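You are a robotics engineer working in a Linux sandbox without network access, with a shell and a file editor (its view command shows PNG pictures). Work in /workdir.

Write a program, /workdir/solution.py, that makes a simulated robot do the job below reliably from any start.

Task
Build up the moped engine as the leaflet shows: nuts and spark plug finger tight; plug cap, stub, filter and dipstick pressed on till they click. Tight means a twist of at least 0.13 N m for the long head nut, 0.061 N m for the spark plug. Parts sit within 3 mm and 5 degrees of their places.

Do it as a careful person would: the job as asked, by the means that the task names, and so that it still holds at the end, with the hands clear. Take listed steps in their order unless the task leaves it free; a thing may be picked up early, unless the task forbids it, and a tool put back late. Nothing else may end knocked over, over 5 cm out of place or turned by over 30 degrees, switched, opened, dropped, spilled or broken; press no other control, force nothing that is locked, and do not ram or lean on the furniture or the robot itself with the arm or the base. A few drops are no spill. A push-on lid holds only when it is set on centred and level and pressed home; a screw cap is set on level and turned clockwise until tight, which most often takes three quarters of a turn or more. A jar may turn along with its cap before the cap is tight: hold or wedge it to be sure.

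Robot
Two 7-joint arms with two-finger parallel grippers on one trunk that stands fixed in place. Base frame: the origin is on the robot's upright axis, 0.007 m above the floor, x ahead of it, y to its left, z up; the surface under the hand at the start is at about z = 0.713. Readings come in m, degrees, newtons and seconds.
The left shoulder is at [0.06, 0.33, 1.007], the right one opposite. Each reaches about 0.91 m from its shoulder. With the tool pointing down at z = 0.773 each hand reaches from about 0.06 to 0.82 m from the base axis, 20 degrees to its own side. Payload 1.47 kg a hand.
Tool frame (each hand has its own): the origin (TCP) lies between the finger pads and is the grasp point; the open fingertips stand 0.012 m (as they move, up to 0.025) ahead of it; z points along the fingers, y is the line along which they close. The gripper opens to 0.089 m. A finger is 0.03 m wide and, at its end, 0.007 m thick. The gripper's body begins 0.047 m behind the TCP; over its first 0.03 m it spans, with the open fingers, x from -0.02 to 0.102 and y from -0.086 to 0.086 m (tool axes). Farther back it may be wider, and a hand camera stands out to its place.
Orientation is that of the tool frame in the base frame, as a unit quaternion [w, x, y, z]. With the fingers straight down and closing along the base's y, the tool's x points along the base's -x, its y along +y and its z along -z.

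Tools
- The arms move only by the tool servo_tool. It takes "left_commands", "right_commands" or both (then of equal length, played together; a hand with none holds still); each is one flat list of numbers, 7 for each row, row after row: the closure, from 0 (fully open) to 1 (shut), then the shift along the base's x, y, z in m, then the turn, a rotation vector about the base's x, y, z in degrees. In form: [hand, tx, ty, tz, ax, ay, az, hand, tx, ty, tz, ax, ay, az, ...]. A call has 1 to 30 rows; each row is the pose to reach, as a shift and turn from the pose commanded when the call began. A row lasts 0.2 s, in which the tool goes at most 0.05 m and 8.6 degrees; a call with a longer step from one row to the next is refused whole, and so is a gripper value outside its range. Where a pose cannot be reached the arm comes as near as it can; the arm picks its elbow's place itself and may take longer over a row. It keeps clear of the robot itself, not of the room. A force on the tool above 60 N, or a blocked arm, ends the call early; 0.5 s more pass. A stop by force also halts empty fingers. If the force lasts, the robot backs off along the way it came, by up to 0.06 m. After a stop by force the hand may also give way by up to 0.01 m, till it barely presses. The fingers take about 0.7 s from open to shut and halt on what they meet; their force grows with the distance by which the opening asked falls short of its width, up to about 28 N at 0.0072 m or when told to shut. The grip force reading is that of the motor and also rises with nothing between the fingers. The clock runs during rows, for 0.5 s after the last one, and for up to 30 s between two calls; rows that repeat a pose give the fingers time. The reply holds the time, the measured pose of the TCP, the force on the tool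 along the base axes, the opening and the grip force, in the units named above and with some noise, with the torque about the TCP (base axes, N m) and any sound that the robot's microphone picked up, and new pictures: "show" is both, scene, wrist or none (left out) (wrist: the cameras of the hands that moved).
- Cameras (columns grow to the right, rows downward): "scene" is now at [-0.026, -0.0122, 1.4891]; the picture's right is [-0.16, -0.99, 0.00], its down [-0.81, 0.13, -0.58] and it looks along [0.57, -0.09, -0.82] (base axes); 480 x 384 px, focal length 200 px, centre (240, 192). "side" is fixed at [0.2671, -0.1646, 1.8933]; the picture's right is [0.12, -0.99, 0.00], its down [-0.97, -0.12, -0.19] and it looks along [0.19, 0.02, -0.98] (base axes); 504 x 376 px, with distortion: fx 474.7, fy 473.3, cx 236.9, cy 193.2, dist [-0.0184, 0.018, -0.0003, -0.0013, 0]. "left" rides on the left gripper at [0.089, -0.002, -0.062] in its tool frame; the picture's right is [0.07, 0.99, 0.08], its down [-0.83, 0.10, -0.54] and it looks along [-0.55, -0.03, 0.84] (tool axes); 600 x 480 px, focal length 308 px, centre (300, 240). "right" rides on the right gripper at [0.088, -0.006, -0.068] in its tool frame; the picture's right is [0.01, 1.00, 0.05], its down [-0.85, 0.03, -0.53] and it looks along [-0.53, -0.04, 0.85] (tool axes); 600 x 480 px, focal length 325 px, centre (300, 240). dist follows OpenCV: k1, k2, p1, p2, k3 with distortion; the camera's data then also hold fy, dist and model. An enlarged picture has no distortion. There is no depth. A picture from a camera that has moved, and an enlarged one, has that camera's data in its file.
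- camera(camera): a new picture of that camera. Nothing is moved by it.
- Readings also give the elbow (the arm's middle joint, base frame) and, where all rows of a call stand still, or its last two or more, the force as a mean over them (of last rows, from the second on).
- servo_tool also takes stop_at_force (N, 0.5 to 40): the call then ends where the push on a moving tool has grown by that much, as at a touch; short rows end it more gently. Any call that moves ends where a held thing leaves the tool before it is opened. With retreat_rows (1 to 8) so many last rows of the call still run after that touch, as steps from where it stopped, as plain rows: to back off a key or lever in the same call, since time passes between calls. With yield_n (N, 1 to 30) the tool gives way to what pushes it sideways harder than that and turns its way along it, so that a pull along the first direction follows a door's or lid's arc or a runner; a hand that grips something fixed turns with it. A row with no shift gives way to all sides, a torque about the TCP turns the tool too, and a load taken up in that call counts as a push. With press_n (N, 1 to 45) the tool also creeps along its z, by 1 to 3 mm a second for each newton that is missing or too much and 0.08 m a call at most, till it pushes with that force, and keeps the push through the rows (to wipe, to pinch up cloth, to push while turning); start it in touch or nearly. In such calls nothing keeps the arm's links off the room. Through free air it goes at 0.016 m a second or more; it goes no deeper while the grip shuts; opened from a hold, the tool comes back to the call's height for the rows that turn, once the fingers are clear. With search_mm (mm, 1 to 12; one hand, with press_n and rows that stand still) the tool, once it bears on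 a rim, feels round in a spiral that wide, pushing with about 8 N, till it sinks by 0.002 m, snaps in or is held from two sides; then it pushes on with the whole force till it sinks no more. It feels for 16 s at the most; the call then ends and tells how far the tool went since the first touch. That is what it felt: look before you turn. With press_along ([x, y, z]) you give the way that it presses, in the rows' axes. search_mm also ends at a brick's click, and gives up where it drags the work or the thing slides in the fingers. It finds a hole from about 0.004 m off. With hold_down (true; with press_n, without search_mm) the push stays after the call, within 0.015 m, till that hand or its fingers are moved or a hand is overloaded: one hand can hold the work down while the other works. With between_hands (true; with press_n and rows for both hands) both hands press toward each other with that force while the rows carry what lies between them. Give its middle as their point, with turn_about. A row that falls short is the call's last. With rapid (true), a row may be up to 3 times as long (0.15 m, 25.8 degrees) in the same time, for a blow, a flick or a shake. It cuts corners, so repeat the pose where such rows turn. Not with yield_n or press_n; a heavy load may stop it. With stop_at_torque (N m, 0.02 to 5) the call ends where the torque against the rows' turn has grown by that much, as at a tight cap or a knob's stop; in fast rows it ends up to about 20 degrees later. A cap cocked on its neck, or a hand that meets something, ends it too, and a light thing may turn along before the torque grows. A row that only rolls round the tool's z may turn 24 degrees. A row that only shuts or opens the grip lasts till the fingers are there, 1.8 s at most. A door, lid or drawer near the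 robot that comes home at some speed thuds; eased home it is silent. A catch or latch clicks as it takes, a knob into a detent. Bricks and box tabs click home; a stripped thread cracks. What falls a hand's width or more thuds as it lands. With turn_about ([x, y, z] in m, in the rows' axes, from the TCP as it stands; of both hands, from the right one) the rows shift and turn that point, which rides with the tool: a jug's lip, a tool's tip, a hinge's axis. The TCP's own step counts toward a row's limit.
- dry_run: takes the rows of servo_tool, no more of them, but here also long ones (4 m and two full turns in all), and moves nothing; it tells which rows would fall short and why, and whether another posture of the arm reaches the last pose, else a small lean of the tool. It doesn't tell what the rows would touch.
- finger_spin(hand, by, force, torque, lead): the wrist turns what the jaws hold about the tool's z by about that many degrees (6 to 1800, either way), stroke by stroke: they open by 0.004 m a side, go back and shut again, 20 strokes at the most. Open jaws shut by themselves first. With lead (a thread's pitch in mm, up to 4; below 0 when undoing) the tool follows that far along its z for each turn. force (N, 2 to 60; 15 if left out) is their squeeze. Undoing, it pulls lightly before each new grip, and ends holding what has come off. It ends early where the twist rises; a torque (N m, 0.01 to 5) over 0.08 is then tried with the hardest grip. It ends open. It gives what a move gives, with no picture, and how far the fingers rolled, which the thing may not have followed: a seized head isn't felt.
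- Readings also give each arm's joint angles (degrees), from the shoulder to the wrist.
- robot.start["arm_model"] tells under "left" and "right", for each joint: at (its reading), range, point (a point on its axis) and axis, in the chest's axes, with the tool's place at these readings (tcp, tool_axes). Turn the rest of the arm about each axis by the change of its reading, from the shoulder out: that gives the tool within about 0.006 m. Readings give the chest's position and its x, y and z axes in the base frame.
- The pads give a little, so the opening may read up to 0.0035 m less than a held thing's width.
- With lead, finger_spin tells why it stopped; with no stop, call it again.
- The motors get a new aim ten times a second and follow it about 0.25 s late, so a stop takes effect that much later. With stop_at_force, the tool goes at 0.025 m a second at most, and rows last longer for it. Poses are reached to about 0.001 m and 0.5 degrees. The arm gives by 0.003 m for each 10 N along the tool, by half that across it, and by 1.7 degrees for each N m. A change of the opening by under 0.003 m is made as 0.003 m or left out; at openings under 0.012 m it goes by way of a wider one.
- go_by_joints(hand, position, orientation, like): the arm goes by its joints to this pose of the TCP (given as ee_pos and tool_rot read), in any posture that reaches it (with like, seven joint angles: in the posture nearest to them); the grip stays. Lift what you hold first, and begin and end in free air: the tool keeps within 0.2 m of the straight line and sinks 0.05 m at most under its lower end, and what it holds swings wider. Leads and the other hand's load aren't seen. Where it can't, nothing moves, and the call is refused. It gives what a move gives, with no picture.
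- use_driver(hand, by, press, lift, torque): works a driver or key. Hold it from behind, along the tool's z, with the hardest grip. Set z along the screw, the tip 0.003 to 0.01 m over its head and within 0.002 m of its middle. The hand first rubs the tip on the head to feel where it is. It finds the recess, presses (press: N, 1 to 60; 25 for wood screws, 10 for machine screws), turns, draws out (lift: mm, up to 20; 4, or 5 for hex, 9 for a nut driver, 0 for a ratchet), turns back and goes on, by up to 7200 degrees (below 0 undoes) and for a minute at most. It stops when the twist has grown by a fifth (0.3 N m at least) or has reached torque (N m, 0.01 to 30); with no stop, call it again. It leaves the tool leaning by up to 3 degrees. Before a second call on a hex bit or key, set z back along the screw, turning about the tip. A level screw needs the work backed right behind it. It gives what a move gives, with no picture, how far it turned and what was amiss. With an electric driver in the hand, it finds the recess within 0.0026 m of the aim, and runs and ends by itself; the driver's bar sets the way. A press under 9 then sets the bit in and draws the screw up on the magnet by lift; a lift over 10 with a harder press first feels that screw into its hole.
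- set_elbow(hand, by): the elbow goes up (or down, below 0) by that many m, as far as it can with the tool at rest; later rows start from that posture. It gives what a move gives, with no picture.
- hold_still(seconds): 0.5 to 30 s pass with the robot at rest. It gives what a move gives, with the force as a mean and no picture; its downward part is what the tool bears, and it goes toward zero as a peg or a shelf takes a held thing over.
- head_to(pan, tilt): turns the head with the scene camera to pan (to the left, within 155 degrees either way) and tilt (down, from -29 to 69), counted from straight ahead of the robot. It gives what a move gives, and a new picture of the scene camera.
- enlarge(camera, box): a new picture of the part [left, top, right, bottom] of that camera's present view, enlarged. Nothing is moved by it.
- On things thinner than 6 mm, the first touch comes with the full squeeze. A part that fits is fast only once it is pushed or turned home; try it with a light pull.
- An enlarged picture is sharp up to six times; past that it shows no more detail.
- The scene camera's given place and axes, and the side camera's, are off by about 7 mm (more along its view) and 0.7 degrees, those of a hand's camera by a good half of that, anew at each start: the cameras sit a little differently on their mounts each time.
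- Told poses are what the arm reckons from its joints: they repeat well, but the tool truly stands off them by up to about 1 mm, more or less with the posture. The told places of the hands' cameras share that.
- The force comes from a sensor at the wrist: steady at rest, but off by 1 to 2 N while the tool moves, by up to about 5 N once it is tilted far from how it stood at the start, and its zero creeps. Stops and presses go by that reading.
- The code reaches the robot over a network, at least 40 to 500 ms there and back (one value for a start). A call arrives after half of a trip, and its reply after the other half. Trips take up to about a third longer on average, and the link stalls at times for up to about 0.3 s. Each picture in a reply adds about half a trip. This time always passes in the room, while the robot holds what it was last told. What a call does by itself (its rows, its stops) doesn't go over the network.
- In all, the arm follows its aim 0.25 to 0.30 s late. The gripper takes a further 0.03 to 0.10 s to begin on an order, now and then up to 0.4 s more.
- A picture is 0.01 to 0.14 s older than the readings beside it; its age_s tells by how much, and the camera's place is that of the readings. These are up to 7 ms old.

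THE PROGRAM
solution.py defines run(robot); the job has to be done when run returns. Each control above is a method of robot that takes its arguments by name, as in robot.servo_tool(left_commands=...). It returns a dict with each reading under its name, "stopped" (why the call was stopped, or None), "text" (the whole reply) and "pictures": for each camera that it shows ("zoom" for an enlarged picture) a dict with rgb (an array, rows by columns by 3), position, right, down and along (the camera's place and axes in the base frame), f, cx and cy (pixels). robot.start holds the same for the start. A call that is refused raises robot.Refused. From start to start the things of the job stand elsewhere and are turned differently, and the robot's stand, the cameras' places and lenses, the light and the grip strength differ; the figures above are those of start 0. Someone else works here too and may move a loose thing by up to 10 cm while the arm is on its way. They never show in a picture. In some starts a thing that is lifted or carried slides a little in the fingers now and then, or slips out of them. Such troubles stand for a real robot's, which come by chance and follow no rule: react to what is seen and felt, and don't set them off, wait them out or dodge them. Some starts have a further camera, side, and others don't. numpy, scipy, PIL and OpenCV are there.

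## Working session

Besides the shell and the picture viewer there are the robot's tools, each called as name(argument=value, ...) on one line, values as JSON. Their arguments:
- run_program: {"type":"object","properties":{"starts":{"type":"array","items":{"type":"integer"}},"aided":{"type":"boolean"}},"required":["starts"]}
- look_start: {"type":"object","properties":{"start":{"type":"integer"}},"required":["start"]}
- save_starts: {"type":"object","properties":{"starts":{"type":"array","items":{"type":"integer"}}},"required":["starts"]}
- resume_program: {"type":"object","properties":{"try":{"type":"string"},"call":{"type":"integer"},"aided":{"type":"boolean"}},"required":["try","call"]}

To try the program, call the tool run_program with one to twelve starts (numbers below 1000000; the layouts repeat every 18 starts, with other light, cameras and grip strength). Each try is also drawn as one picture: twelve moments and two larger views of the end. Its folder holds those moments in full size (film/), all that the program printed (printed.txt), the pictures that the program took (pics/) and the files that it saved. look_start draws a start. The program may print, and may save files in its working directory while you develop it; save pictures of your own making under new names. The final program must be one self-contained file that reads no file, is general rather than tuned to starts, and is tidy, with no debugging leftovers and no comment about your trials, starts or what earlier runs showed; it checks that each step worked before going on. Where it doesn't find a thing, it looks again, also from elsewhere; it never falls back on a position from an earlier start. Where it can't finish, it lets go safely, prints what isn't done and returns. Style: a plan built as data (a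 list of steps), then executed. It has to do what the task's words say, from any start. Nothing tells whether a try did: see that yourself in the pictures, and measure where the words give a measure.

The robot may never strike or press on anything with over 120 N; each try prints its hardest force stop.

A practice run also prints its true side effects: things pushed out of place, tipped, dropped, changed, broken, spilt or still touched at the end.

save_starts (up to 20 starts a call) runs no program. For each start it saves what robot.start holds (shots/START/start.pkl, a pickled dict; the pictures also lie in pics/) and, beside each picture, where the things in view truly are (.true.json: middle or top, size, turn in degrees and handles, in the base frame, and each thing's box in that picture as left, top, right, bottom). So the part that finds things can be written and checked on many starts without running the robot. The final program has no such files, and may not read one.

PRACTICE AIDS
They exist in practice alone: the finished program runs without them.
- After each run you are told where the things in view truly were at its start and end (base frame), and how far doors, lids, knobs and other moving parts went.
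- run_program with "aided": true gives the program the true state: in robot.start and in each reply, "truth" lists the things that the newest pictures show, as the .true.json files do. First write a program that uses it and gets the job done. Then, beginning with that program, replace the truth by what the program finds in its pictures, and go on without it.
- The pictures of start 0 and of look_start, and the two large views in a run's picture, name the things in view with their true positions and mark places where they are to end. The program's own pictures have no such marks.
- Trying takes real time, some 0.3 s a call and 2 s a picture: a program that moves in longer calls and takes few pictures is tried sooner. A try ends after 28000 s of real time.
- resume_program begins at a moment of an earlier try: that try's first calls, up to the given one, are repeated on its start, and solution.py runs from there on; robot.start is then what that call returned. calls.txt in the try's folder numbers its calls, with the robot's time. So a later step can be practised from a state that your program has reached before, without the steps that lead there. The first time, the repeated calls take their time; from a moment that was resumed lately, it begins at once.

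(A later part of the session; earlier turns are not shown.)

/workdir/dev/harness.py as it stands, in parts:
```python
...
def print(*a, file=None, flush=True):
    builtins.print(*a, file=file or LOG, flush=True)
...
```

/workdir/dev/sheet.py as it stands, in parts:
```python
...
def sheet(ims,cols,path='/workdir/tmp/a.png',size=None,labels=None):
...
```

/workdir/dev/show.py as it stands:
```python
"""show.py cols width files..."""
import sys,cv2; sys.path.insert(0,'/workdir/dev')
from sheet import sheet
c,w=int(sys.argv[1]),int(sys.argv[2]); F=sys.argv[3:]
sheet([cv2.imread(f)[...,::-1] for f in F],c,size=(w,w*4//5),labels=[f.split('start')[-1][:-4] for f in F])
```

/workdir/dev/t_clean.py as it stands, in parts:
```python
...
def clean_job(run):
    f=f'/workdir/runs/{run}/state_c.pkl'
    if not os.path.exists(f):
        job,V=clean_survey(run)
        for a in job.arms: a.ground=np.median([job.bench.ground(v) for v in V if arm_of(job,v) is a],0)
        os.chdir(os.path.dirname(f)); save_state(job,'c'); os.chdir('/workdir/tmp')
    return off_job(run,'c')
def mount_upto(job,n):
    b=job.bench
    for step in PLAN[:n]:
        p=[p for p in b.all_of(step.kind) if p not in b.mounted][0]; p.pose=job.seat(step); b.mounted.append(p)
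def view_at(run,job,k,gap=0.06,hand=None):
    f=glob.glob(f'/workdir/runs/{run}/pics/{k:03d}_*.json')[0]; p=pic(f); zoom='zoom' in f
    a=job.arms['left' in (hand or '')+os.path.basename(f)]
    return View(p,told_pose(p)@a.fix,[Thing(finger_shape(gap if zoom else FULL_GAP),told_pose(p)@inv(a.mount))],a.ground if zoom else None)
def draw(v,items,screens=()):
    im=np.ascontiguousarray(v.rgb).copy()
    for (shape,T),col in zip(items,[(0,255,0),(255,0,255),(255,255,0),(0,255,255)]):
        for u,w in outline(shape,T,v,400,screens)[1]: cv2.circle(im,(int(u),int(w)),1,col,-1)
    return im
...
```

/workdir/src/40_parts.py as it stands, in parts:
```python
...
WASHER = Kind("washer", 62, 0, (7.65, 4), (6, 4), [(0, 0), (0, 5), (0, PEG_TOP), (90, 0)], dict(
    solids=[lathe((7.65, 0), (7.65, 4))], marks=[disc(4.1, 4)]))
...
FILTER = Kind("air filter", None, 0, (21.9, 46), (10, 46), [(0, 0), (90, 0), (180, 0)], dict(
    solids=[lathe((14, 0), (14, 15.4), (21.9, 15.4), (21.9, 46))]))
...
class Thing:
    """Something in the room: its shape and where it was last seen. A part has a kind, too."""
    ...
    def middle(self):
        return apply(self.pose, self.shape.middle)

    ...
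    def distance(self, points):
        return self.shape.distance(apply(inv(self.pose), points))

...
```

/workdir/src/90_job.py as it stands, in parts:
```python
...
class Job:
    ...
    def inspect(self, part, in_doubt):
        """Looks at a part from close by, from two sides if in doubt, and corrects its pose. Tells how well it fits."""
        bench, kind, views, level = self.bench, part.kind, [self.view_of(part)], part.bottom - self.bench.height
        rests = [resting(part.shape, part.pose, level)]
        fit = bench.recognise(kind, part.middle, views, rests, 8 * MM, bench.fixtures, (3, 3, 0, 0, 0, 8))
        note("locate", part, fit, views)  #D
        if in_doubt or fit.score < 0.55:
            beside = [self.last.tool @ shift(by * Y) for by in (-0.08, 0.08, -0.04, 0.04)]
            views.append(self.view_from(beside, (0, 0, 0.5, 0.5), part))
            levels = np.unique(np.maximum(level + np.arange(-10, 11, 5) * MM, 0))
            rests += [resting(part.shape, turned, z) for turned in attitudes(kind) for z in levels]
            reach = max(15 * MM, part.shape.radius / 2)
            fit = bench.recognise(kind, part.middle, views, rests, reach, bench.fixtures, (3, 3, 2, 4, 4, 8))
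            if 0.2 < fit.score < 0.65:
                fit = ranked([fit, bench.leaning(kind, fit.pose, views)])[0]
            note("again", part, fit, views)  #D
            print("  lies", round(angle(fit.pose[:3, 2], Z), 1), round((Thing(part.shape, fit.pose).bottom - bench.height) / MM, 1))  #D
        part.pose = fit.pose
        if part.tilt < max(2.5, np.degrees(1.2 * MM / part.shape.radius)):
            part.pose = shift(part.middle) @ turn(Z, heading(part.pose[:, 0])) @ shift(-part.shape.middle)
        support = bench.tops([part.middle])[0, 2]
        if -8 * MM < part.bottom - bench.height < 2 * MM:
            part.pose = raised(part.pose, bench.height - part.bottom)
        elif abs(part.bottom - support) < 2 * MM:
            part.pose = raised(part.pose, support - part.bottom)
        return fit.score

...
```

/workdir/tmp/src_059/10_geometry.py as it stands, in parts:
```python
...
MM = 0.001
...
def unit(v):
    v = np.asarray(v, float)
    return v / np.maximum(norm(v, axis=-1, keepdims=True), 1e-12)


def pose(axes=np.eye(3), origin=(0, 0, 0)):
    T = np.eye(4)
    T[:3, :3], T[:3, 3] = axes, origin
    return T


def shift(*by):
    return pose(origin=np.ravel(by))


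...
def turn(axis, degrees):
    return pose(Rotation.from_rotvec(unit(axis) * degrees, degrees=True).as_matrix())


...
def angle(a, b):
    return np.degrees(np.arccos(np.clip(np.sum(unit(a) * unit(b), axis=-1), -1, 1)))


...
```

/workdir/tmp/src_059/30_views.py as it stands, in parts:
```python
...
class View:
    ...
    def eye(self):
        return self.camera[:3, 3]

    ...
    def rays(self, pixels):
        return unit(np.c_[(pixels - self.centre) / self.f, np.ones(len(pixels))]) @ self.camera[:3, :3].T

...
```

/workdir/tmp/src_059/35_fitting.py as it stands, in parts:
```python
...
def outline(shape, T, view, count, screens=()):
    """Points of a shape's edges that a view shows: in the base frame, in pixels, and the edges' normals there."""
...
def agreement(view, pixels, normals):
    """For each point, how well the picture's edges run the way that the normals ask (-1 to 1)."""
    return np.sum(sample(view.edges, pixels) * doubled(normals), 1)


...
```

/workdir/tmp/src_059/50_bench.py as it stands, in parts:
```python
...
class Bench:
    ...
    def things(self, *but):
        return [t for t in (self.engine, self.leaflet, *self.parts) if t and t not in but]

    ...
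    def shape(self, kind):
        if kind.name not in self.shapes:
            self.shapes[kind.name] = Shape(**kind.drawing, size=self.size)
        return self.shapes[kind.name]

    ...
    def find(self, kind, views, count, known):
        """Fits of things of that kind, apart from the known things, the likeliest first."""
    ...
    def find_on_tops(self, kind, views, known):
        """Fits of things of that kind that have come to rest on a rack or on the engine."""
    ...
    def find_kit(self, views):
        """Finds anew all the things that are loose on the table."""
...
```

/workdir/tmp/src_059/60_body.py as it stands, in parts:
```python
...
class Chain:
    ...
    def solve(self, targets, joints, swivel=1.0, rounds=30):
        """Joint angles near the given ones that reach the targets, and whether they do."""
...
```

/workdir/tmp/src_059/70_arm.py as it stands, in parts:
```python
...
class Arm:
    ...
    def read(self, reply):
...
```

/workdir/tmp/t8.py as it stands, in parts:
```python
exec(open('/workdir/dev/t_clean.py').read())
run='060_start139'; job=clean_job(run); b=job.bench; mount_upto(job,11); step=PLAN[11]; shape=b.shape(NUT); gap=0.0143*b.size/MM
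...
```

```bash
cd /workdir && cat runs/060_start141/printed.txt | head -40; ls runs/060_start141/pics/*.png | sed 's/.*\///' | tr '\n' ' '; cat dev/sv.py dev/off.py dev/sheet.py
```

```text
Setback: the washer slipped out.
Setback: the fingers did not get the washer.
Setback: the fingers did not get the washer.
Setback: the fingers did not get the washer.
Setback: the fingers did not get the washer.
Setback: the fingers did not get the washer.
Setback: the left arm found no way.
Setback: the left arm found no way.
Setback: the fingers did not get the washer.
Setback: the head nut is not tight.
The engine is built up.
000_left.png 000_right.png 000_scene.png 000_side.png 001_scene.png 005_scene.png 010_right.png 014_right.png 016_right.png 019_right.png 021_right.png 024_right.png 027_right.png 029_right.png 037_left.png 041_left.png 044_left.png 046_left.png 049_left.png 051_left.png 054_left.png 056_left.png 070_zoom.png 074_zoom.png 084_zoom.png 085_zoom.png 090_zoom.png 1000_zoom.png 1003_zoom.png 100_left.png 1011_zoom.png 1012_zoom.png 1016_zoom.png 1021_zoom.png 1032_zoom.png 1036_zoom.png 1039_zoom.png 103_left.png 1048_zoom.png 1049_zoom.png 1053_zoom.png 1058_zoom.png 1069_zoom.png 1072_zoom.png 1075_zoom.png 1083_zoom.png 1084_zoom.png 1088_zoom.png 1093_zoom.png 1101_zoom.png 119_zoom.png 125_zoom.png 131_zoom.png 140_zoom.png 141_zoom.png 146_zoom.png 153_zoom.png 158_zoom.png 162_zoom.png 165_zoom.png 174_zoom.png 175_zoom.png 180_zoom.png 185_zoom.png 190_zoom.png 194_zoom.png 197_zoom.png 205_zoom.png 206_zoom.png 211_zoom.png 216_zoom.png 220_zoom.png 225_zoom.png 228_zoom.png 237_zoom.png 238_zoom.png 242_zoom.png 245_zoom.png 249_zoom.png 254_zoom.png 267_zoom.png 268_zoom.png 273_zoom.png 276_zoom.png 280_zoom.png 283_zoom.png 292_zoom.png 293_zoom.png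 297_zoom.png 300_zoom.png 304_zoom.png 309_zoom.png 325_zoom.png 328_zoom.png 332_right.png 336_left.png 339_left.png 343_zoom.png 346_zoom.png 351_zoom.png 354_zoom.png 357_zoom.png 368_right.png 371_right.png 373_right.png 375_right.png 377_right.png 380_right.png 383_right.png 390_left.png 394_left.png 396_left.png 398_left.png 400_left.png 402_left.png 404_left.png 406_left.png 412_zoom.png 417_zoom.png 420_zoom.png 423_zoom.png 426_right.png 429_right.png 432_right.png 437_zoom.png 440_zoom.png 444_zoom.png 448_zoom.png 452_zoom.png 459_zoom.png 462_zoom.png 465_zoom.png 468_zoom.png 472_right.png 476_left.png 479_left.png 484_zoom.png 488_zoom.png 492_zoom.png 496_zoom.png 500_zoom.png 504_zoom.png 508_zoom.png 512_zoom.png 515_zoom.png 518_zoom.png 521_zoom.png 530_zoom.png 533_zoom.png 537_zoom.png 547_zoom.png 550_zoom.png 553_zoom.png 566_right.png 569_right.png 571_right.png 573_right.png 575_right.png 577_right.png 579_right.png 581_right.png 587_left.png 591_left.png 593_left.png 596_left.png 598_left.png 600_left.png 602_left.png 604_left.png 608_zoom.png 611_zoom.png 614_zoom.png 618_zoom.png 637_zoom.png 640_zoom.png 643_zoom.png 646_zoom.png 665_zoom.png 668_zoom.png 671_zoom.png 674_zoom.png 677_right.png 680_right.png 683_right.png 686_zoom.png 689_zoom.png 693_zoom.png 696_zoom.png 699_zoom.png 705_zoom.png 708_zoom.png 711_zoom.png 714_zoom.png 717_right.png 720_right.png 723_right.png 727_zoom.png 730_zoom.png 733_zoom.png 742_zoom.png 743_zoom.png 747_zoom.png 750_zoom.png 754_zoom.png 758_zoom.png 765_zoom.png 769_zoom.png 775_zoom.png 778_zoom.png 786_zoom.png 787_zoom.png 791_zoom.png 797_zoom.png 808_zoom.png 815_zoom.png 819_zoom.png 824_zoom.png 833_zoom.png 834_zoom.png 838_zoom.png 844_zoom.png 852_zoom.png 856_zoom.png 860_zoom.png 870_zoom.png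 871_zoom.png 875_zoom.png 881_zoom.png 889_zoom.png 893_zoom.png 896_zoom.png 905_zoom.png 906_zoom.png 910_zoom.png 917_zoom.png 925_zoom.png 928_zoom.png 932_zoom.png 942_zoom.png 943_zoom.png 947_zoom.png 954_zoom.png 961_zoom.png 965_zoom.png 969_zoom.png 978_zoom.png 979_zoom.png 983_zoom.png 990_zoom.png 996_zoom.png """survey views and bench of a run"""
exec(open('/workdir/dev/off.py').read())
import json
KINDS={k.name:k for k in globals().values() if isinstance(k,Kind)}
TRUE={'base gasket':'base gasket','cylinder barrel':'finned cylinder barrel','copper head gasket':'copper head gasket','cylinder head':'cylinder head','washer':'thick washer','head nut':'long head nut','spark plug':'spark plug','plug cap':'spark plug cap','intake stub':'intake stub','air filter':'air filter','dipstick':'oil dipstick','drilled block':'drilled wooden block','wooden cube':'dipstick block','peg board':'washer peg board','gasket rest':'gasket rest'}
def pic(f):
    d=json.load(open(f)); d['rgb']=cv2.imread(f[:-5]+'.png')[...,::-1].copy(); return d
def run_views(run,job,files):
    V=[]
    for f in files:
        a=job.arms['left' in os.path.basename(f)]; p=pic(f)
        V.append(View(p,told_pose(p)@a.fix,[Thing(finger_shape(FULL_GAP),told_pose(p)@inv(a.mount))]))
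    return V
def survey_of(run):
    job=off_job(run,0); F=sorted(glob.glob(f'/workdir/runs/{run}/pics/*.json'),key=lambda f:int(os.path.basename(f).split('_')[0]))
    F=F[:min(k for k,f in enumerate(F) if 'zoom' in f)]
    return job,run_views(run,job,[f for f in F if ('left' in f or 'right' in f) and '/000_' not in f])
def truth_of(run):
    s=int(run.split('start')[1])%18+18
    return pickle.load(open('/workdir/data/truths.pkl','rb'))[s]
RUNS=[r.split('/')[-2] for r in sorted(glob.glob('/workdir/runs/0*/state_0.pkl')) if r.split('/')[-2]>'025']
def load_note(f):
    d=pickle.load(open(f,'rb')); d['V']=[View(v,v['camera'],[Thing(finger_shape(round(v['gap'],4)),v['tool'])]) for v in d['views']]; return d
def arm_of(job,v): return min(job.arms,key=lambda a:norm(v.screens[0].pose@a.mount@a.fix-v.camera))
"""offline job from a saved state"""
import glob,pickle,sys,time,os
exec(''.join(open(f).read() for f in sorted(glob.glob('/workdir/src/*.py'))))
os.chdir('/workdir/tmp'); STATE=None
exec(open('/workdir/dev/harness.py').read()); del print
def off_job(run,k,right=None,left=None):
    st=pickle.load(open(f'/workdir/runs/{run}/state_{k}.pkl','rb'))
    class R:
        class Refused(Exception): pass
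        def hold_still(s,seconds):
            d={}
            for h in('left','right'):
                d.update({h+'_joint angles':[3,-53,0,126.5,0,106.5,3],h+'_wrist_force':[0,0,0],h+'_torque':[0,0,0],h+'_finger_gap':.066,h+'_tool_rot':[0,1,0,0],h+'_ee_pos':[.24,.32 if h=='left' else -.32,1.15]})
            return d
    job=load_state(R(),st); DEV['job']=job
    for a,j in zip(job.arms,(right,left)):
        def swing(goal,a=a):
            a.joints=np.array(goal,float); a.aim=a.tool=a.chain.forward(a.joints[None])[0][0]; a.trail.append(a.joints.round())
        a.swing=swing; a.trail=[]
        if j is not None: a.swing(j)
    return job
import numpy as np, cv2
def sheet(ims,cols,path='/workdir/tmp/a.png',size=None,labels=None):
    if size: ims=[cv2.resize(i,size,interpolation=cv2.INTER_AREA if size[0]<i.shape[1] else cv2.INTER_CUBIC) for i in ims]
    h=max(i.shape[0] for i in ims); w=max(i.shape[1] for i in ims); rows=-(-len(ims)//cols)
    W=np.zeros((rows*h,cols*w,3),np.uint8)
    for k,i in enumerate(ims):
        if i.ndim==2: i=np.dstack([i]*3)
        i=np.ascontiguousarray(i).copy()
        if labels: cv2.putText(i,str(labels[k]),(4,16),0,0.5,(255,255,0),1,cv2.LINE_AA)
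        W[k//cols*h:k//cols*h+i.shape[0],k%cols*w:k%cols*w+i.shape[1]]=i
    cv2.imwrite(path,W[...,::-1])
```

```bash
cd /workdir && export OMP_NUM_THREADS=1 && cd runs/060_start141/pics && python /workdir/dev/show.py 6 260 $(for k in 343 346 351 354 357 412 417 420 423 437 440 444 448 452 459 462 465 468 484 488 492 496 500 504 508 512 515 518 521 530 533 537 547 550 553 608 611 614 618 637 640 665 668 686 689 705 708 727; do echo ${k}_zoom.png; done)
```

```text
(no output)
```

View /workdir/tmp/a.png

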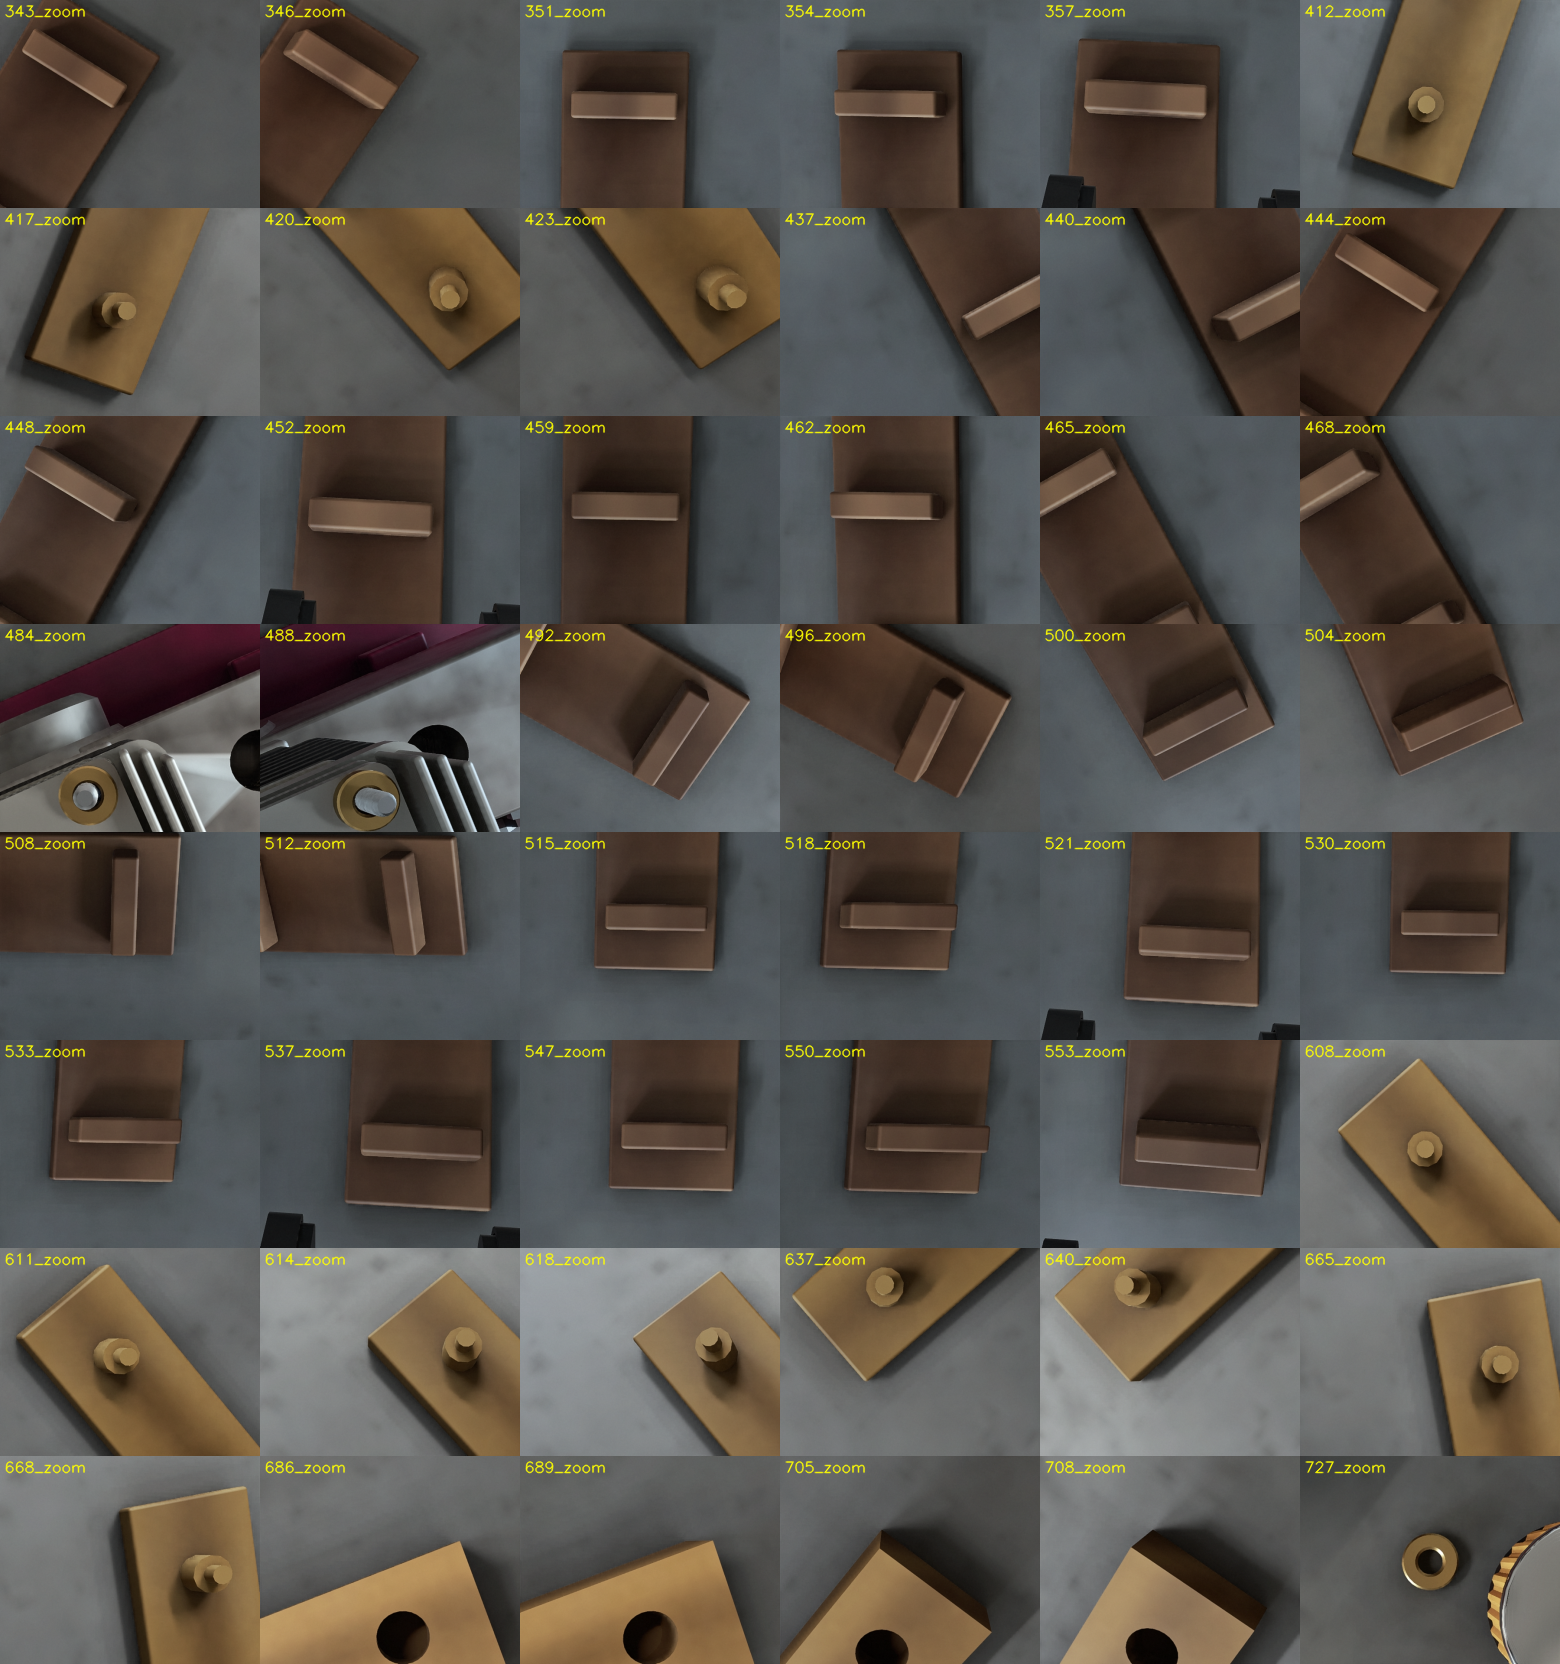

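```bash
cd /workdir && export OMP_NUM_THREADS=1 && cat > dev/t_141.py <<'E'
exec(open('/workdir/dev/t_clean.py').read())
run='060_start141'; job=clean_job(run); b=job.bench; mount_upto(job,7)
b.parts=[p for p in b.parts if p.kind is not WASHER or p in b.mounted]
print([(p.kind.name,p.middle.round(3)) for p in b.parts if p.is_rack or p.kind is FILTER], b.height)
for ks in ([332,336,339],[368,371,373,375,377,380,383,390,394,396,398,400,402,404,406],[426,429,432],[472,476,479],[677,680,683],[717,720,723]):
    V=[view_at(run,job,k) for k in ks]
    for name,tr in (('things',b.things()),('fixtures',b.fixtures)):
        fits=b.find(WASHER,V,2,tr)
        print(ks[0],name,[(round(f.score,2),f.pose[:3,3].round(3).tolist(),round(angle(f.pose[:3,2],Z))) for f in fits[:4]])
    fits=b.find_on_tops(WASHER,V,b.things())
    print(ks[0],'tops',[(round(f.score,2),f.pose[:3,3].round(3).tolist(),round(angle(f.pose[:3,2],Z))) for f in fits[:4]],flush=True)
E
python dev/t_141.py
```

```text
[('gasket rest', array([0.361, 0.189, 0.721])), ('air filter', array([ 0.659, -0.103,  0.737])), ('peg board', array([ 0.353, -0.332,  0.722])), ('drilled block', array([ 0.481, -0.353,  0.722])), ('wooden cube', array([ 0.576, -0.426,  0.732]))] 0.7135547547601749
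332 things [(np.float64(0.48), [0.379, 0.262, 0.721], 90), (np.float64(0.41), [0.37, 0.259, 0.73], 0), (np.float64(0.37), [0.367, -0.246, 0.719], 0), (np.float64(0.36), [0.369, -0.254, 0.73], 0)]
332 fixtures [(np.float64(0.5), [0.372, 0.106, 0.721], 90), (np.float64(0.48), [0.353, 0.105, 0.721], 90), (np.float64(0.47), [0.368, 0.267, 0.721], 90), (np.float64(0.46), [0.352, 0.165, 0.721], 90)]
332 tops [(np.float64(0.54), [0.355, 0.118, 0.726], 90), (np.float64(0.5), [0.346, -0.268, 0.726], 90), (np.float64(0.5), [0.379, 0.261, 0.725], 90), (np.float64(0.46), [0.369, 0.118, 0.728], 90)]
368 things [(np.float64(0.75), [0.621, -0.115, 0.714], 0), (np.float64(0.02), [0.66, -0.083, 0.714], 0), (np.float64(0.02), [0.243, -0.43, 0.714], 0), (np.float64(0.0), [0.589, -0.404, 0.714], 0)]
368 fixtures [(np.float64(0.75), [0.621, -0.115, 0.714], 0), (np.float64(0.47), [0.485, -0.322, 0.714], 0), (np.float64(0.43), [0.348, -0.352, 0.714], 0), (np.float64(0.4), [0.334, -0.4, 0.714], 0)]
368 tops [(np.float64(0.6), [0.51, -0.31, 0.734], 90), (np.float64(0.6), [0.372, -0.316, 0.735], 90), (np.float64(0.59), [0.354, 0.164, 0.724], 90), (np.float64(0.59), [0.377, -0.298, 0.727], 90)]
426 things [(np.float64(0.65), [0.622, -0.114, 0.714], 0), (np.float64(0.32), [0.692, -0.074, 0.714], 0), (np.float64(0.01), [0.588, -0.398, 0.714], 0), (np.float64(0.0), [0.562, -0.502, 0.714], 0)]
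426 fixtures [(np.float64(0.65), [0.622, -0.114, 0.714], 0), (np.float64(0.47), [0.336, -0.394, 0.714], 0), (np.float64(0.45), [0.361, -0.303, 0.714], 0), (np.float64(0.44), [0.35, -0.349, 0.714], 0)]
426 tops [(np.float64(0.69), [0.485, -0.321, 0.731], 0), (np.float64(0.6), [0.509, -0.326, 0.736], 90), (np.float64(0.58), [0.342, 0.235, 0.727], 90), (np.float64(0.57), [0.382, 0.157, 0.728], 90)]
472 things [(np.float64(0.57), [0.379, 0.265, 0.721], 90), (np.float64(0.48), [0.341, 0.111, 0.721], 90), (np.float64(0.35), [0.371, 0.261, 0.73], 0), (np.float64(0.31), [0.348, 0.261, 0.719], 0)]
472 fixtures [(np.float64(0.57), [0.373, 0.107, 0.721], 90), (np.float64(0.53), [0.354, 0.106, 0.721], 90), (np.float64(0.46), [0.366, 0.266, 0.721], 90), (np.float64(0.45), [0.66, -0.095, 0.721], 90)]
472 tops [(np.float64(0.61), [0.356, 0.12, 0.727], 90), (np.float64(0.58), [0.379, 0.263, 0.727], 90), (np.float64(0.57), [0.531, -0.065, 0.898], 90), (np.float64(0.56), [0.38, 0.213, 0.727], 90)]
677 things [(np.float64(0.43), [0.365, -0.309, 0.73], 0), (np.float64(0.41), [0.343, -0.396, 0.73], 0), (np.float64(0.39), [0.481, -0.383, 0.73], 0), (np.float64(0.38), [0.356, -0.35, 0.73], 0)]
677 fixtures [(np.float64(0.44), [0.481, -0.384, 0.714], 0), (np.float64(0.44), [0.361, -0.303, 0.714], 0), (np.float64(0.42), [0.348, -0.348, 0.714], 0), (np.float64(0.37), [0.482, -0.317, 0.714], 0)]
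677 tops [(np.float64(0.64), [0.46, -0.314, 0.736], 90), (np.float64(0.63), [0.458, -0.337, 0.736], 90), (np.float64(0.63), [0.457, -0.353, 0.736], 90), (np.float64(0.61), [0.455, -0.371, 0.735], 90)]
717 things [(np.float64(0.67), [0.622, -0.114, 0.714], 0), (np.float64(0.02), [0.577, -0.402, 0.714], 0), (np.float64(0.0), [0.254, -0.435, 0.714], 0), (np.float64(0.0), [0.253, -0.072, 0.714], 0)]
717 fixtures [(np.float64(0.67), [0.622, -0.114, 0.714], 0), (np.float64(0.43), [0.348, -0.349, 0.714], 0), (np.float64(0.4), [0.363, -0.304, 0.714], 0), (np.float64(0.33), [0.333, -0.397, 0.714], 0)]
717 tops [(np.float64(0.61), [0.556, -0.424, 0.754], 90), (np.float64(0.61), [0.485, -0.318, 0.731], 0), (np.float64(0.57), [0.382, 0.209, 0.728], 90), (np.float64(0.55), [0.512, -0.309, 0.737], 90)]
```

```bash
cd /workdir && export OMP_NUM_THREADS=1 && cat > dev/t_141.py <<'E'
exec(open('/workdir/dev/t_clean.py').read())
run='060_start141'; job=clean_job(run); b=job.bench; mount_upto(job,7)
V=[view_at(run,job,k) for k in [368,371,373,375,377,380,383,390,394,396,398,400,402,404,406]]
print([(p.kind.name,p.middle.round(3).tolist(),round(p.tilt)) for p in b.parts if p not in b.mounted])
b.find_kit(V)
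print([(p.kind.name,p.middle.round(3).tolist(),round(p.tilt)) for p in b.parts if p not in b.mounted])
b.parts=[p for p in b.parts if p.kind is not WASHER or p in b.mounted]
for ks in ([426,429,432],):
    V=[view_at(run,job,k) for k in ks]
    for name,tr in (('things',b.things()),('fixtures',b.fixtures)):
        fits=b.find(WASHER,V,2,tr)
        print(ks[0],name,[(round(f.score,2),f.pose[:3,3].round(3).tolist(),round(angle(f.pose[:3,2],Z))) for f in fits[:4]])
        fits=b.find_on_tops(WASHER,V,tr)
        print(ks[0],'tops',[(round(f.score,2),f.pose[:3,3].round(3).tolist(),round(angle(f.pose[:3,2],Z))) for f in fits[:4]],flush=True)
E
python dev/t_141.py; cat src/35_fitting.py
```

```text
[('gasket rest', [0.361, 0.189, 0.721], 0), ('air filter', [0.659, -0.103, 0.737], 0), ('peg board', [0.353, -0.332, 0.722], 0), ('washer', [0.347, -0.354, 0.732], 0), ('drilled block', [0.481, -0.353, 0.722], 0), ('wooden cube', [0.576, -0.426, 0.732], 0), ('plug cap', [0.586, -0.247, 0.724], 90), ('dipstick', [0.672, -0.198, 0.724], 90), ('spark plug', [0.255, -0.455, 0.723], 95), ('intake stub', [0.563, -0.522, 0.728], 0), ('head nut', [0.347, -0.076, 0.72], 90), ('head nut', [0.634, -0.351, 0.72], 90), ('head nut', [0.343, -0.142, 0.72], 90), ('head nut', [0.282, -0.354, 0.72], 90)]
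[('gasket rest', [0.361, 0.186, 0.721], 0), ('air filter', [0.659, -0.104, 0.737], 0), ('peg board', [0.353, -0.332, 0.722], 0), ('washer', [0.372, -0.264, 0.732], 0), ('drilled block', [0.481, -0.353, 0.722], 0), ('wooden cube', [0.576, -0.426, 0.732], 0), ('plug cap', [0.586, -0.247, 0.724], 90), ('dipstick', [0.672, -0.198, 0.724], 90), ('spark plug', [0.256, -0.456, 0.723], 95), ('intake stub', [0.562, -0.522, 0.728], 0), ('head nut', [0.347, -0.076, 0.72], 90), ('head nut', [0.343, -0.142, 0.72], 90), ('head nut', [0.634, -0.351, 0.72], 90), ('head nut', [0.281, -0.355, 0.72], 90)]
426 things [(np.float64(0.65), [0.622, -0.114, 0.714], 0), (np.float64(0.39), [0.692, -0.074, 0.714], 0), (np.float64(0.0), [0.563, -0.502, 0.714], 0), (np.float64(0.0), [0.248, -0.432, 0.714], 0)]
426 tops [(np.float64(0.73), [0.389, 0.206, 0.727], 90), (np.float64(0.69), [0.485, -0.321, 0.731], 0), (np.float64(0.61), [0.509, -0.326, 0.736], 90), (np.float64(0.57), [0.343, 0.234, 0.727], 90)]
426 fixtures [(np.float64(0.65), [0.622, -0.114, 0.714], 0), (np.float64(0.47), [0.336, -0.394, 0.714], 0), (np.float64(0.45), [0.361, -0.303, 0.714], 0), (np.float64(0.44), [0.35, -0.349, 0.714], 0)]
426 tops [(np.float64(0.69), [0.485, -0.321, 0.731], 0), (np.float64(0.67), [0.384, 0.108, 0.727], 90), (np.float64(0.64), [0.382, 0.159, 0.727], 90), (np.float64(0.61), [0.509, -0.326, 0.736], 90)]
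# ---------------------------------------------------------------- fitting shapes to pictures

Fit = namedtuple("Fit", "pose score growth")


def outline(shape, T, view, count, screens=()):
    """Points of a shape's edges that a view shows: in the base frame, in pixels, and the edges' normals there."""
    drawn = (shape, shape.tipped, shape.tipped.tipped)[round(1 - T[2, 2])]
    points, directions = drawn.contour(apply(inv(T), view.eye), count)
    points, directions = apply(T, points), directions @ T[:3, :3].T
    seen = view.sees(points, screens)
    points, pixels = points[seen], view.project(points[seen])
    along = unit(view.project(points + 0.1 * MM * directions[seen]) - pixels)
    return points, pixels, along[:, ::-1] * (1, -1)


def nearest_edges(view, pixels, normals, reach):
    """How far along each normal the picture has an edge (pixels), and how clear that edge is (0 to 1)."""
    step = max(0.6, reach / 12)
    offsets = np.arange(-np.ceil(reach / step) - 2, np.ceil(reach / step) + 3) * step
    across = pixels[:, None] + offsets[:, None] * normals[:, None]
    aside = np.linspace(-3, 3, 5)[:, None, None, None] * (normals[:, None, ::-1] * (1, -1))
    profile = sample(view.smooth, across + aside).mean(0)
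    slope = norm(profile[:, 2:] - profile[:, :-2], axis=2) / (2 * step)
    before, here, after = slope[:, :-2], slope[:, 1:-1], slope[:, 2:]
    clarity = here ** 2 / (here ** 2 + view.grain ** 2)
    merit = clarity * here ** 0.4 * np.exp(-1.5 * (offsets[2:-2] / reach) ** 2) * ((here >= before) & (here > after))
    best = np.arange(len(pixels)), merit.argmax(1)
    vertex = (after - before)[best] / np.maximum(2 * (2 * here - before - after)[best], 1e-9)
    return offsets[2:-2][best[1]] + step * vertex.clip(-1, 1), clarity[best] * (merit[best] > 0)


def doubled(normals):
    return np.c_[normals[:, 0] ** 2 - normals[:, 1] ** 2, 2 * normals[:, 0] * normals[:, 1]]


def agreement(view, pixels, normals):
    """For each point, how well the picture's edges run the way that the normals ask (-1 to 1)."""
    return np.sum(sample(view.edges, pixels) * doubled(normals), 1)


def likeness(shape, T, views, screens=(), count=300):
    """The share of a shape's edges that the views bear out; little counts if most of it is hidden."""
    values = np.concatenate([agreement(v, *outline(shape, T, v, count, screens)[1:]) for v in views])
    return values.sum() / max(len(values), 50 * len(views))


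def refine(shape, T, views, slack, reach=2.5 * MM, screens=(), axes=np.eye(3), growth=0.0, count=300):
    """Moves a shape onto the pictures' edges. Slack is how far it may shift (mm) and turn (degrees) by the axes."""
    spread = np.r_[np.multiply(slack[:3], MM), np.radians(slack[3:]), growth]
    moved, size = np.zeros(7), 1.0
    for window in np.r_[reach, np.geomspace(reach, 0.45 * MM, 6), 0.45 * MM]:
        centre, rows, misses = apply(T, shape.middle), [np.eye(7)], [-moved]
        for view in views:
            points, pixels, normals = outline(shape, T, view, count, screens)
            if len(points) < 3:
                continue
            span = max(window / view.pixel_size(centre), 1.8)
            miss, clarity = nearest_edges(view, pixels, normals, span)
            motions = [*axes.T[:, None], *np.cross(axes.T[:, None], points - centre), points - T[:3, 3]]
            rates = np.array([np.sum((view.project(points + 1e-5 * m) - pixels) * normals, 1) / 1e-5 for m in motions])
            noise = np.hypot(0.8, 0.25 * MM / view.pixel_size(centre))
            weight = np.sqrt(clarity / (1 + (3 * miss / span) ** 2)) / noise
            rows.append(rates.T * spread * weight[:, None])
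            misses.append(miss * weight)
        step = np.linalg.lstsq(np.concatenate(rows), np.concatenate(misses), rcond=None)[0]
        moved += step
        step = step * spread
        size *= 1 + step[6]
        change = pose(Rotation.from_rotvec(axes @ step[3:6]).as_matrix(), axes @ step[:3])
        T = about(centre, change) @ T @ pose(np.eye(3) * (1 + step[6]))
    return Fit(pose(T[:3, :3] / size, T[:3, 3]), likeness(shape, T, views, screens, max(count, 300)), size)


def search(shape, poses, offsets, views, blur, screens=(), count=90):
    """Tries each pose at each offset; returns the poses at their best offsets as fits, the likeliest first."""
    scores, counted = np.zeros((len(poses), len(offsets))), np.zeros(len(poses))
    for view in views:
        field = view.blurred_edges(np.clip(round(2 * np.log2(blur / view.pixel_size(poses[0][:3, 3]))) / 2, -1, 5))
        lens = view.lens
        moves = (offsets @ lens).T.astype(np.float32)
        for k, T in enumerate(poses):
            points, _, normals = outline(shape, T, view, count, screens)
            if len(points):
                u, v, w = (m[:, None] + p for m, p in zip(moves, ((points - view.eye) @ lens).T.astype(np.float32)))
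                found = cv2.remap(field, u / w, v / w, cv2.INTER_NEAREST).reshape(len(offsets), -1)
                scores[k] += found @ doubled(normals).ravel().astype(np.float32)
                counted[k] += len(points)
    scores /= np.maximum(counted, 0.2 * count * len(views))[:, None]
    return [Fit(shift(offsets[scores[k].argmax()]) @ poses[k], scores[k].max(), 1) for k in np.argsort(-scores.max(1))]


def grid(reach, step, axes=(X, Y)):
    line = np.arange(-round(reach / step), round(reach / step) + 1) * step
    return np.array(list(itertools.product(line, repeat=len(axes)))) @ np.array(axes)
```

```bash
cd /workdir && export OMP_NUM_THREADS=1 && cat > dev/t_141.py <<'E'
exec(open('/workdir/dev/t_clean.py').read())
run='060_start141'; job=clean_job(run); b=job.bench; mount_upto(job,7)
b.parts=[p for p in b.parts if p.kind is not WASHER or p in b.mounted]
note=lambda *a,**k: None
def weakest(shape,T,views,screens):
    out=[]
    for v in views:
        _,px,n=outline(shape,T,v,400,screens)
        if len(px)<5: out.append(0); continue
        a=agreement(v,px,n); ang=np.arctan2(n[:,1],n[:,0])
        w=np.cos(ang[:,None]-np.radians(np.arange(0,180,15)))**4
        out.append(((a@w)/(w.sum(0)+1)).min())
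    return np.round(out,2)
ims=[];L=[]
for pair in [(343,346),(351,354),(412,417),(420,423),(437,440),(444,448),(459,462),(465,468),(484,488),(492,496),(500,504),(508,512),(515,518),(530,533),(547,550),(608,611),(614,618),(637,640),(643,646),(665,668),(671,674),(686,689),(693,696),(705,708),(711,714),(727,730)]:
    V=[view_at(run,job,k) for k in pair]
    D=[unit(v.rays(v.size[None]/2)[0]) for v in V]
    A=sum(np.eye(3)-np.outer(d,d) for d in D); c=np.linalg.solve(A,sum((np.eye(3)-np.outer(d,d))@v.eye for d,v in zip(D,V)))
    sh=b.shape(WASHER); part=Thing(sh,shift(c)@turn(Y,90 if pair[0]!=727 else 0)@shift(-sh.middle),WASHER)
    job.view_of=lambda p:V[0]; job.view_from=lambda *a:V[1]
    s=job.inspect(part,True)
    print(pair,round(s,2),'tilt',round(part.tilt),'bottom',round((part.bottom-b.height)/MM,1),'rackdist',round(min(r.distance([part.middle])[0] for r in b.racks)/MM,1),any(map(part.lies_in,b.racks)),weakest(sh,part.pose,V,b.fixtures),flush=True)
    for v in V: ims.append(draw(v,[(sh,part.pose)])); L.append(f'{pair[0]} {s:.2f}')
sheet(ims,8,size=(200,160),labels=L)
E
python dev/t_141.py | grep -v lies
```

```text
(343, 346) 0.58 tilt 90 bottom 6.1 rackdist 6.1 False [0.26 0.14]
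(351, 354) 0.61 tilt 89 bottom 15.5 rackdist 10.7 False [0.22 0.3 ]
(412, 417) 0.16 tilt 90 bottom 0.0 rackdist -2.7 True [-0.11 -0.  ]
(420, 423) 0.43 tilt 88 bottom 3.2 rackdist 6.5 False [-0.13 -0.36]
(437, 440) 0.44 tilt 93 bottom 8.2 rackdist 9.9 False [-0.05  0.02]
(444, 448) 0.48 tilt 90 bottom 0.0 rackdist -0.3 True [-0.12  0.31]
(459, 462) 0.54 tilt 90 bottom 4.6 rackdist -0.7 True [-0.2   0.23]
(465, 468) 0.43 tilt 90 bottom 9.7 rackdist 12.5 False [-0.36 -0.3 ]
(484, 488) 0.0 tilt 91 bottom 200.4 rackdist 289.6 False [-0.25  0.02]
(492, 496) 0.36 tilt 89 bottom 12.2 rackdist 7.9 False [ 0.26 -0.19]
(500, 504) 0.09 tilt 90 bottom 0.0 rackdist 4.2 False [-0.1  -0.11]
(508, 512) 0.4 tilt 94 bottom 21.8 rackdist 13.8 False [0.38 0.16]
(515, 518) 0.24 tilt 90 bottom 13.1 rackdist 5.2 False [-0.08  0.37]
(530, 533) 0.16 tilt 90 bottom 18.3 rackdist 10.4 False [-0.21  0.41]
(547, 550) 0.29 tilt 89 bottom 17.5 rackdist 11.4 False [0.4  0.06]
(608, 611) 0.45 tilt 101 bottom 9.2 rackdist 12.1 False [-0.26 -0.13]
(614, 618) 0.54 tilt 91 bottom 0.0 rackdist 3.4 False [-0.45 -0.33]
(637, 640) 0.51 tilt 90 bottom 0.0 rackdist 3.6 False [-0.37 -0.44]
(643, 646) 0.54 tilt 90 bottom 0.0 rackdist 3.5 False [-0.45 -0.41]
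(665, 668) 0.5 tilt 87 bottom 0.0 rackdist 2.8 False [0.3  0.18]
(671, 674) 0.47 tilt 104 bottom 5.1 rackdist 8.0 False [-0.    0.32]
(686, 689) 0.53 tilt 91 bottom 0.0 rackdist -2.2 True [-0.06 -0.22]
(693, 696) 0.47 tilt 106 bottom 4.0 rackdist 2.9 True [-0.03 -0.09]
(705, 708) 0.46 tilt 100 bottom 3.6 rackdist -3.5 True [-0.06  0.13]
(711, 714) 0.47 tilt 102 bottom 3.5 rackdist -3.5 True [-0.04  0.14]
(727, 730) 0.81 tilt 0 bottom 0.0 rackdist 215.3 False [0.65 0.42]
```

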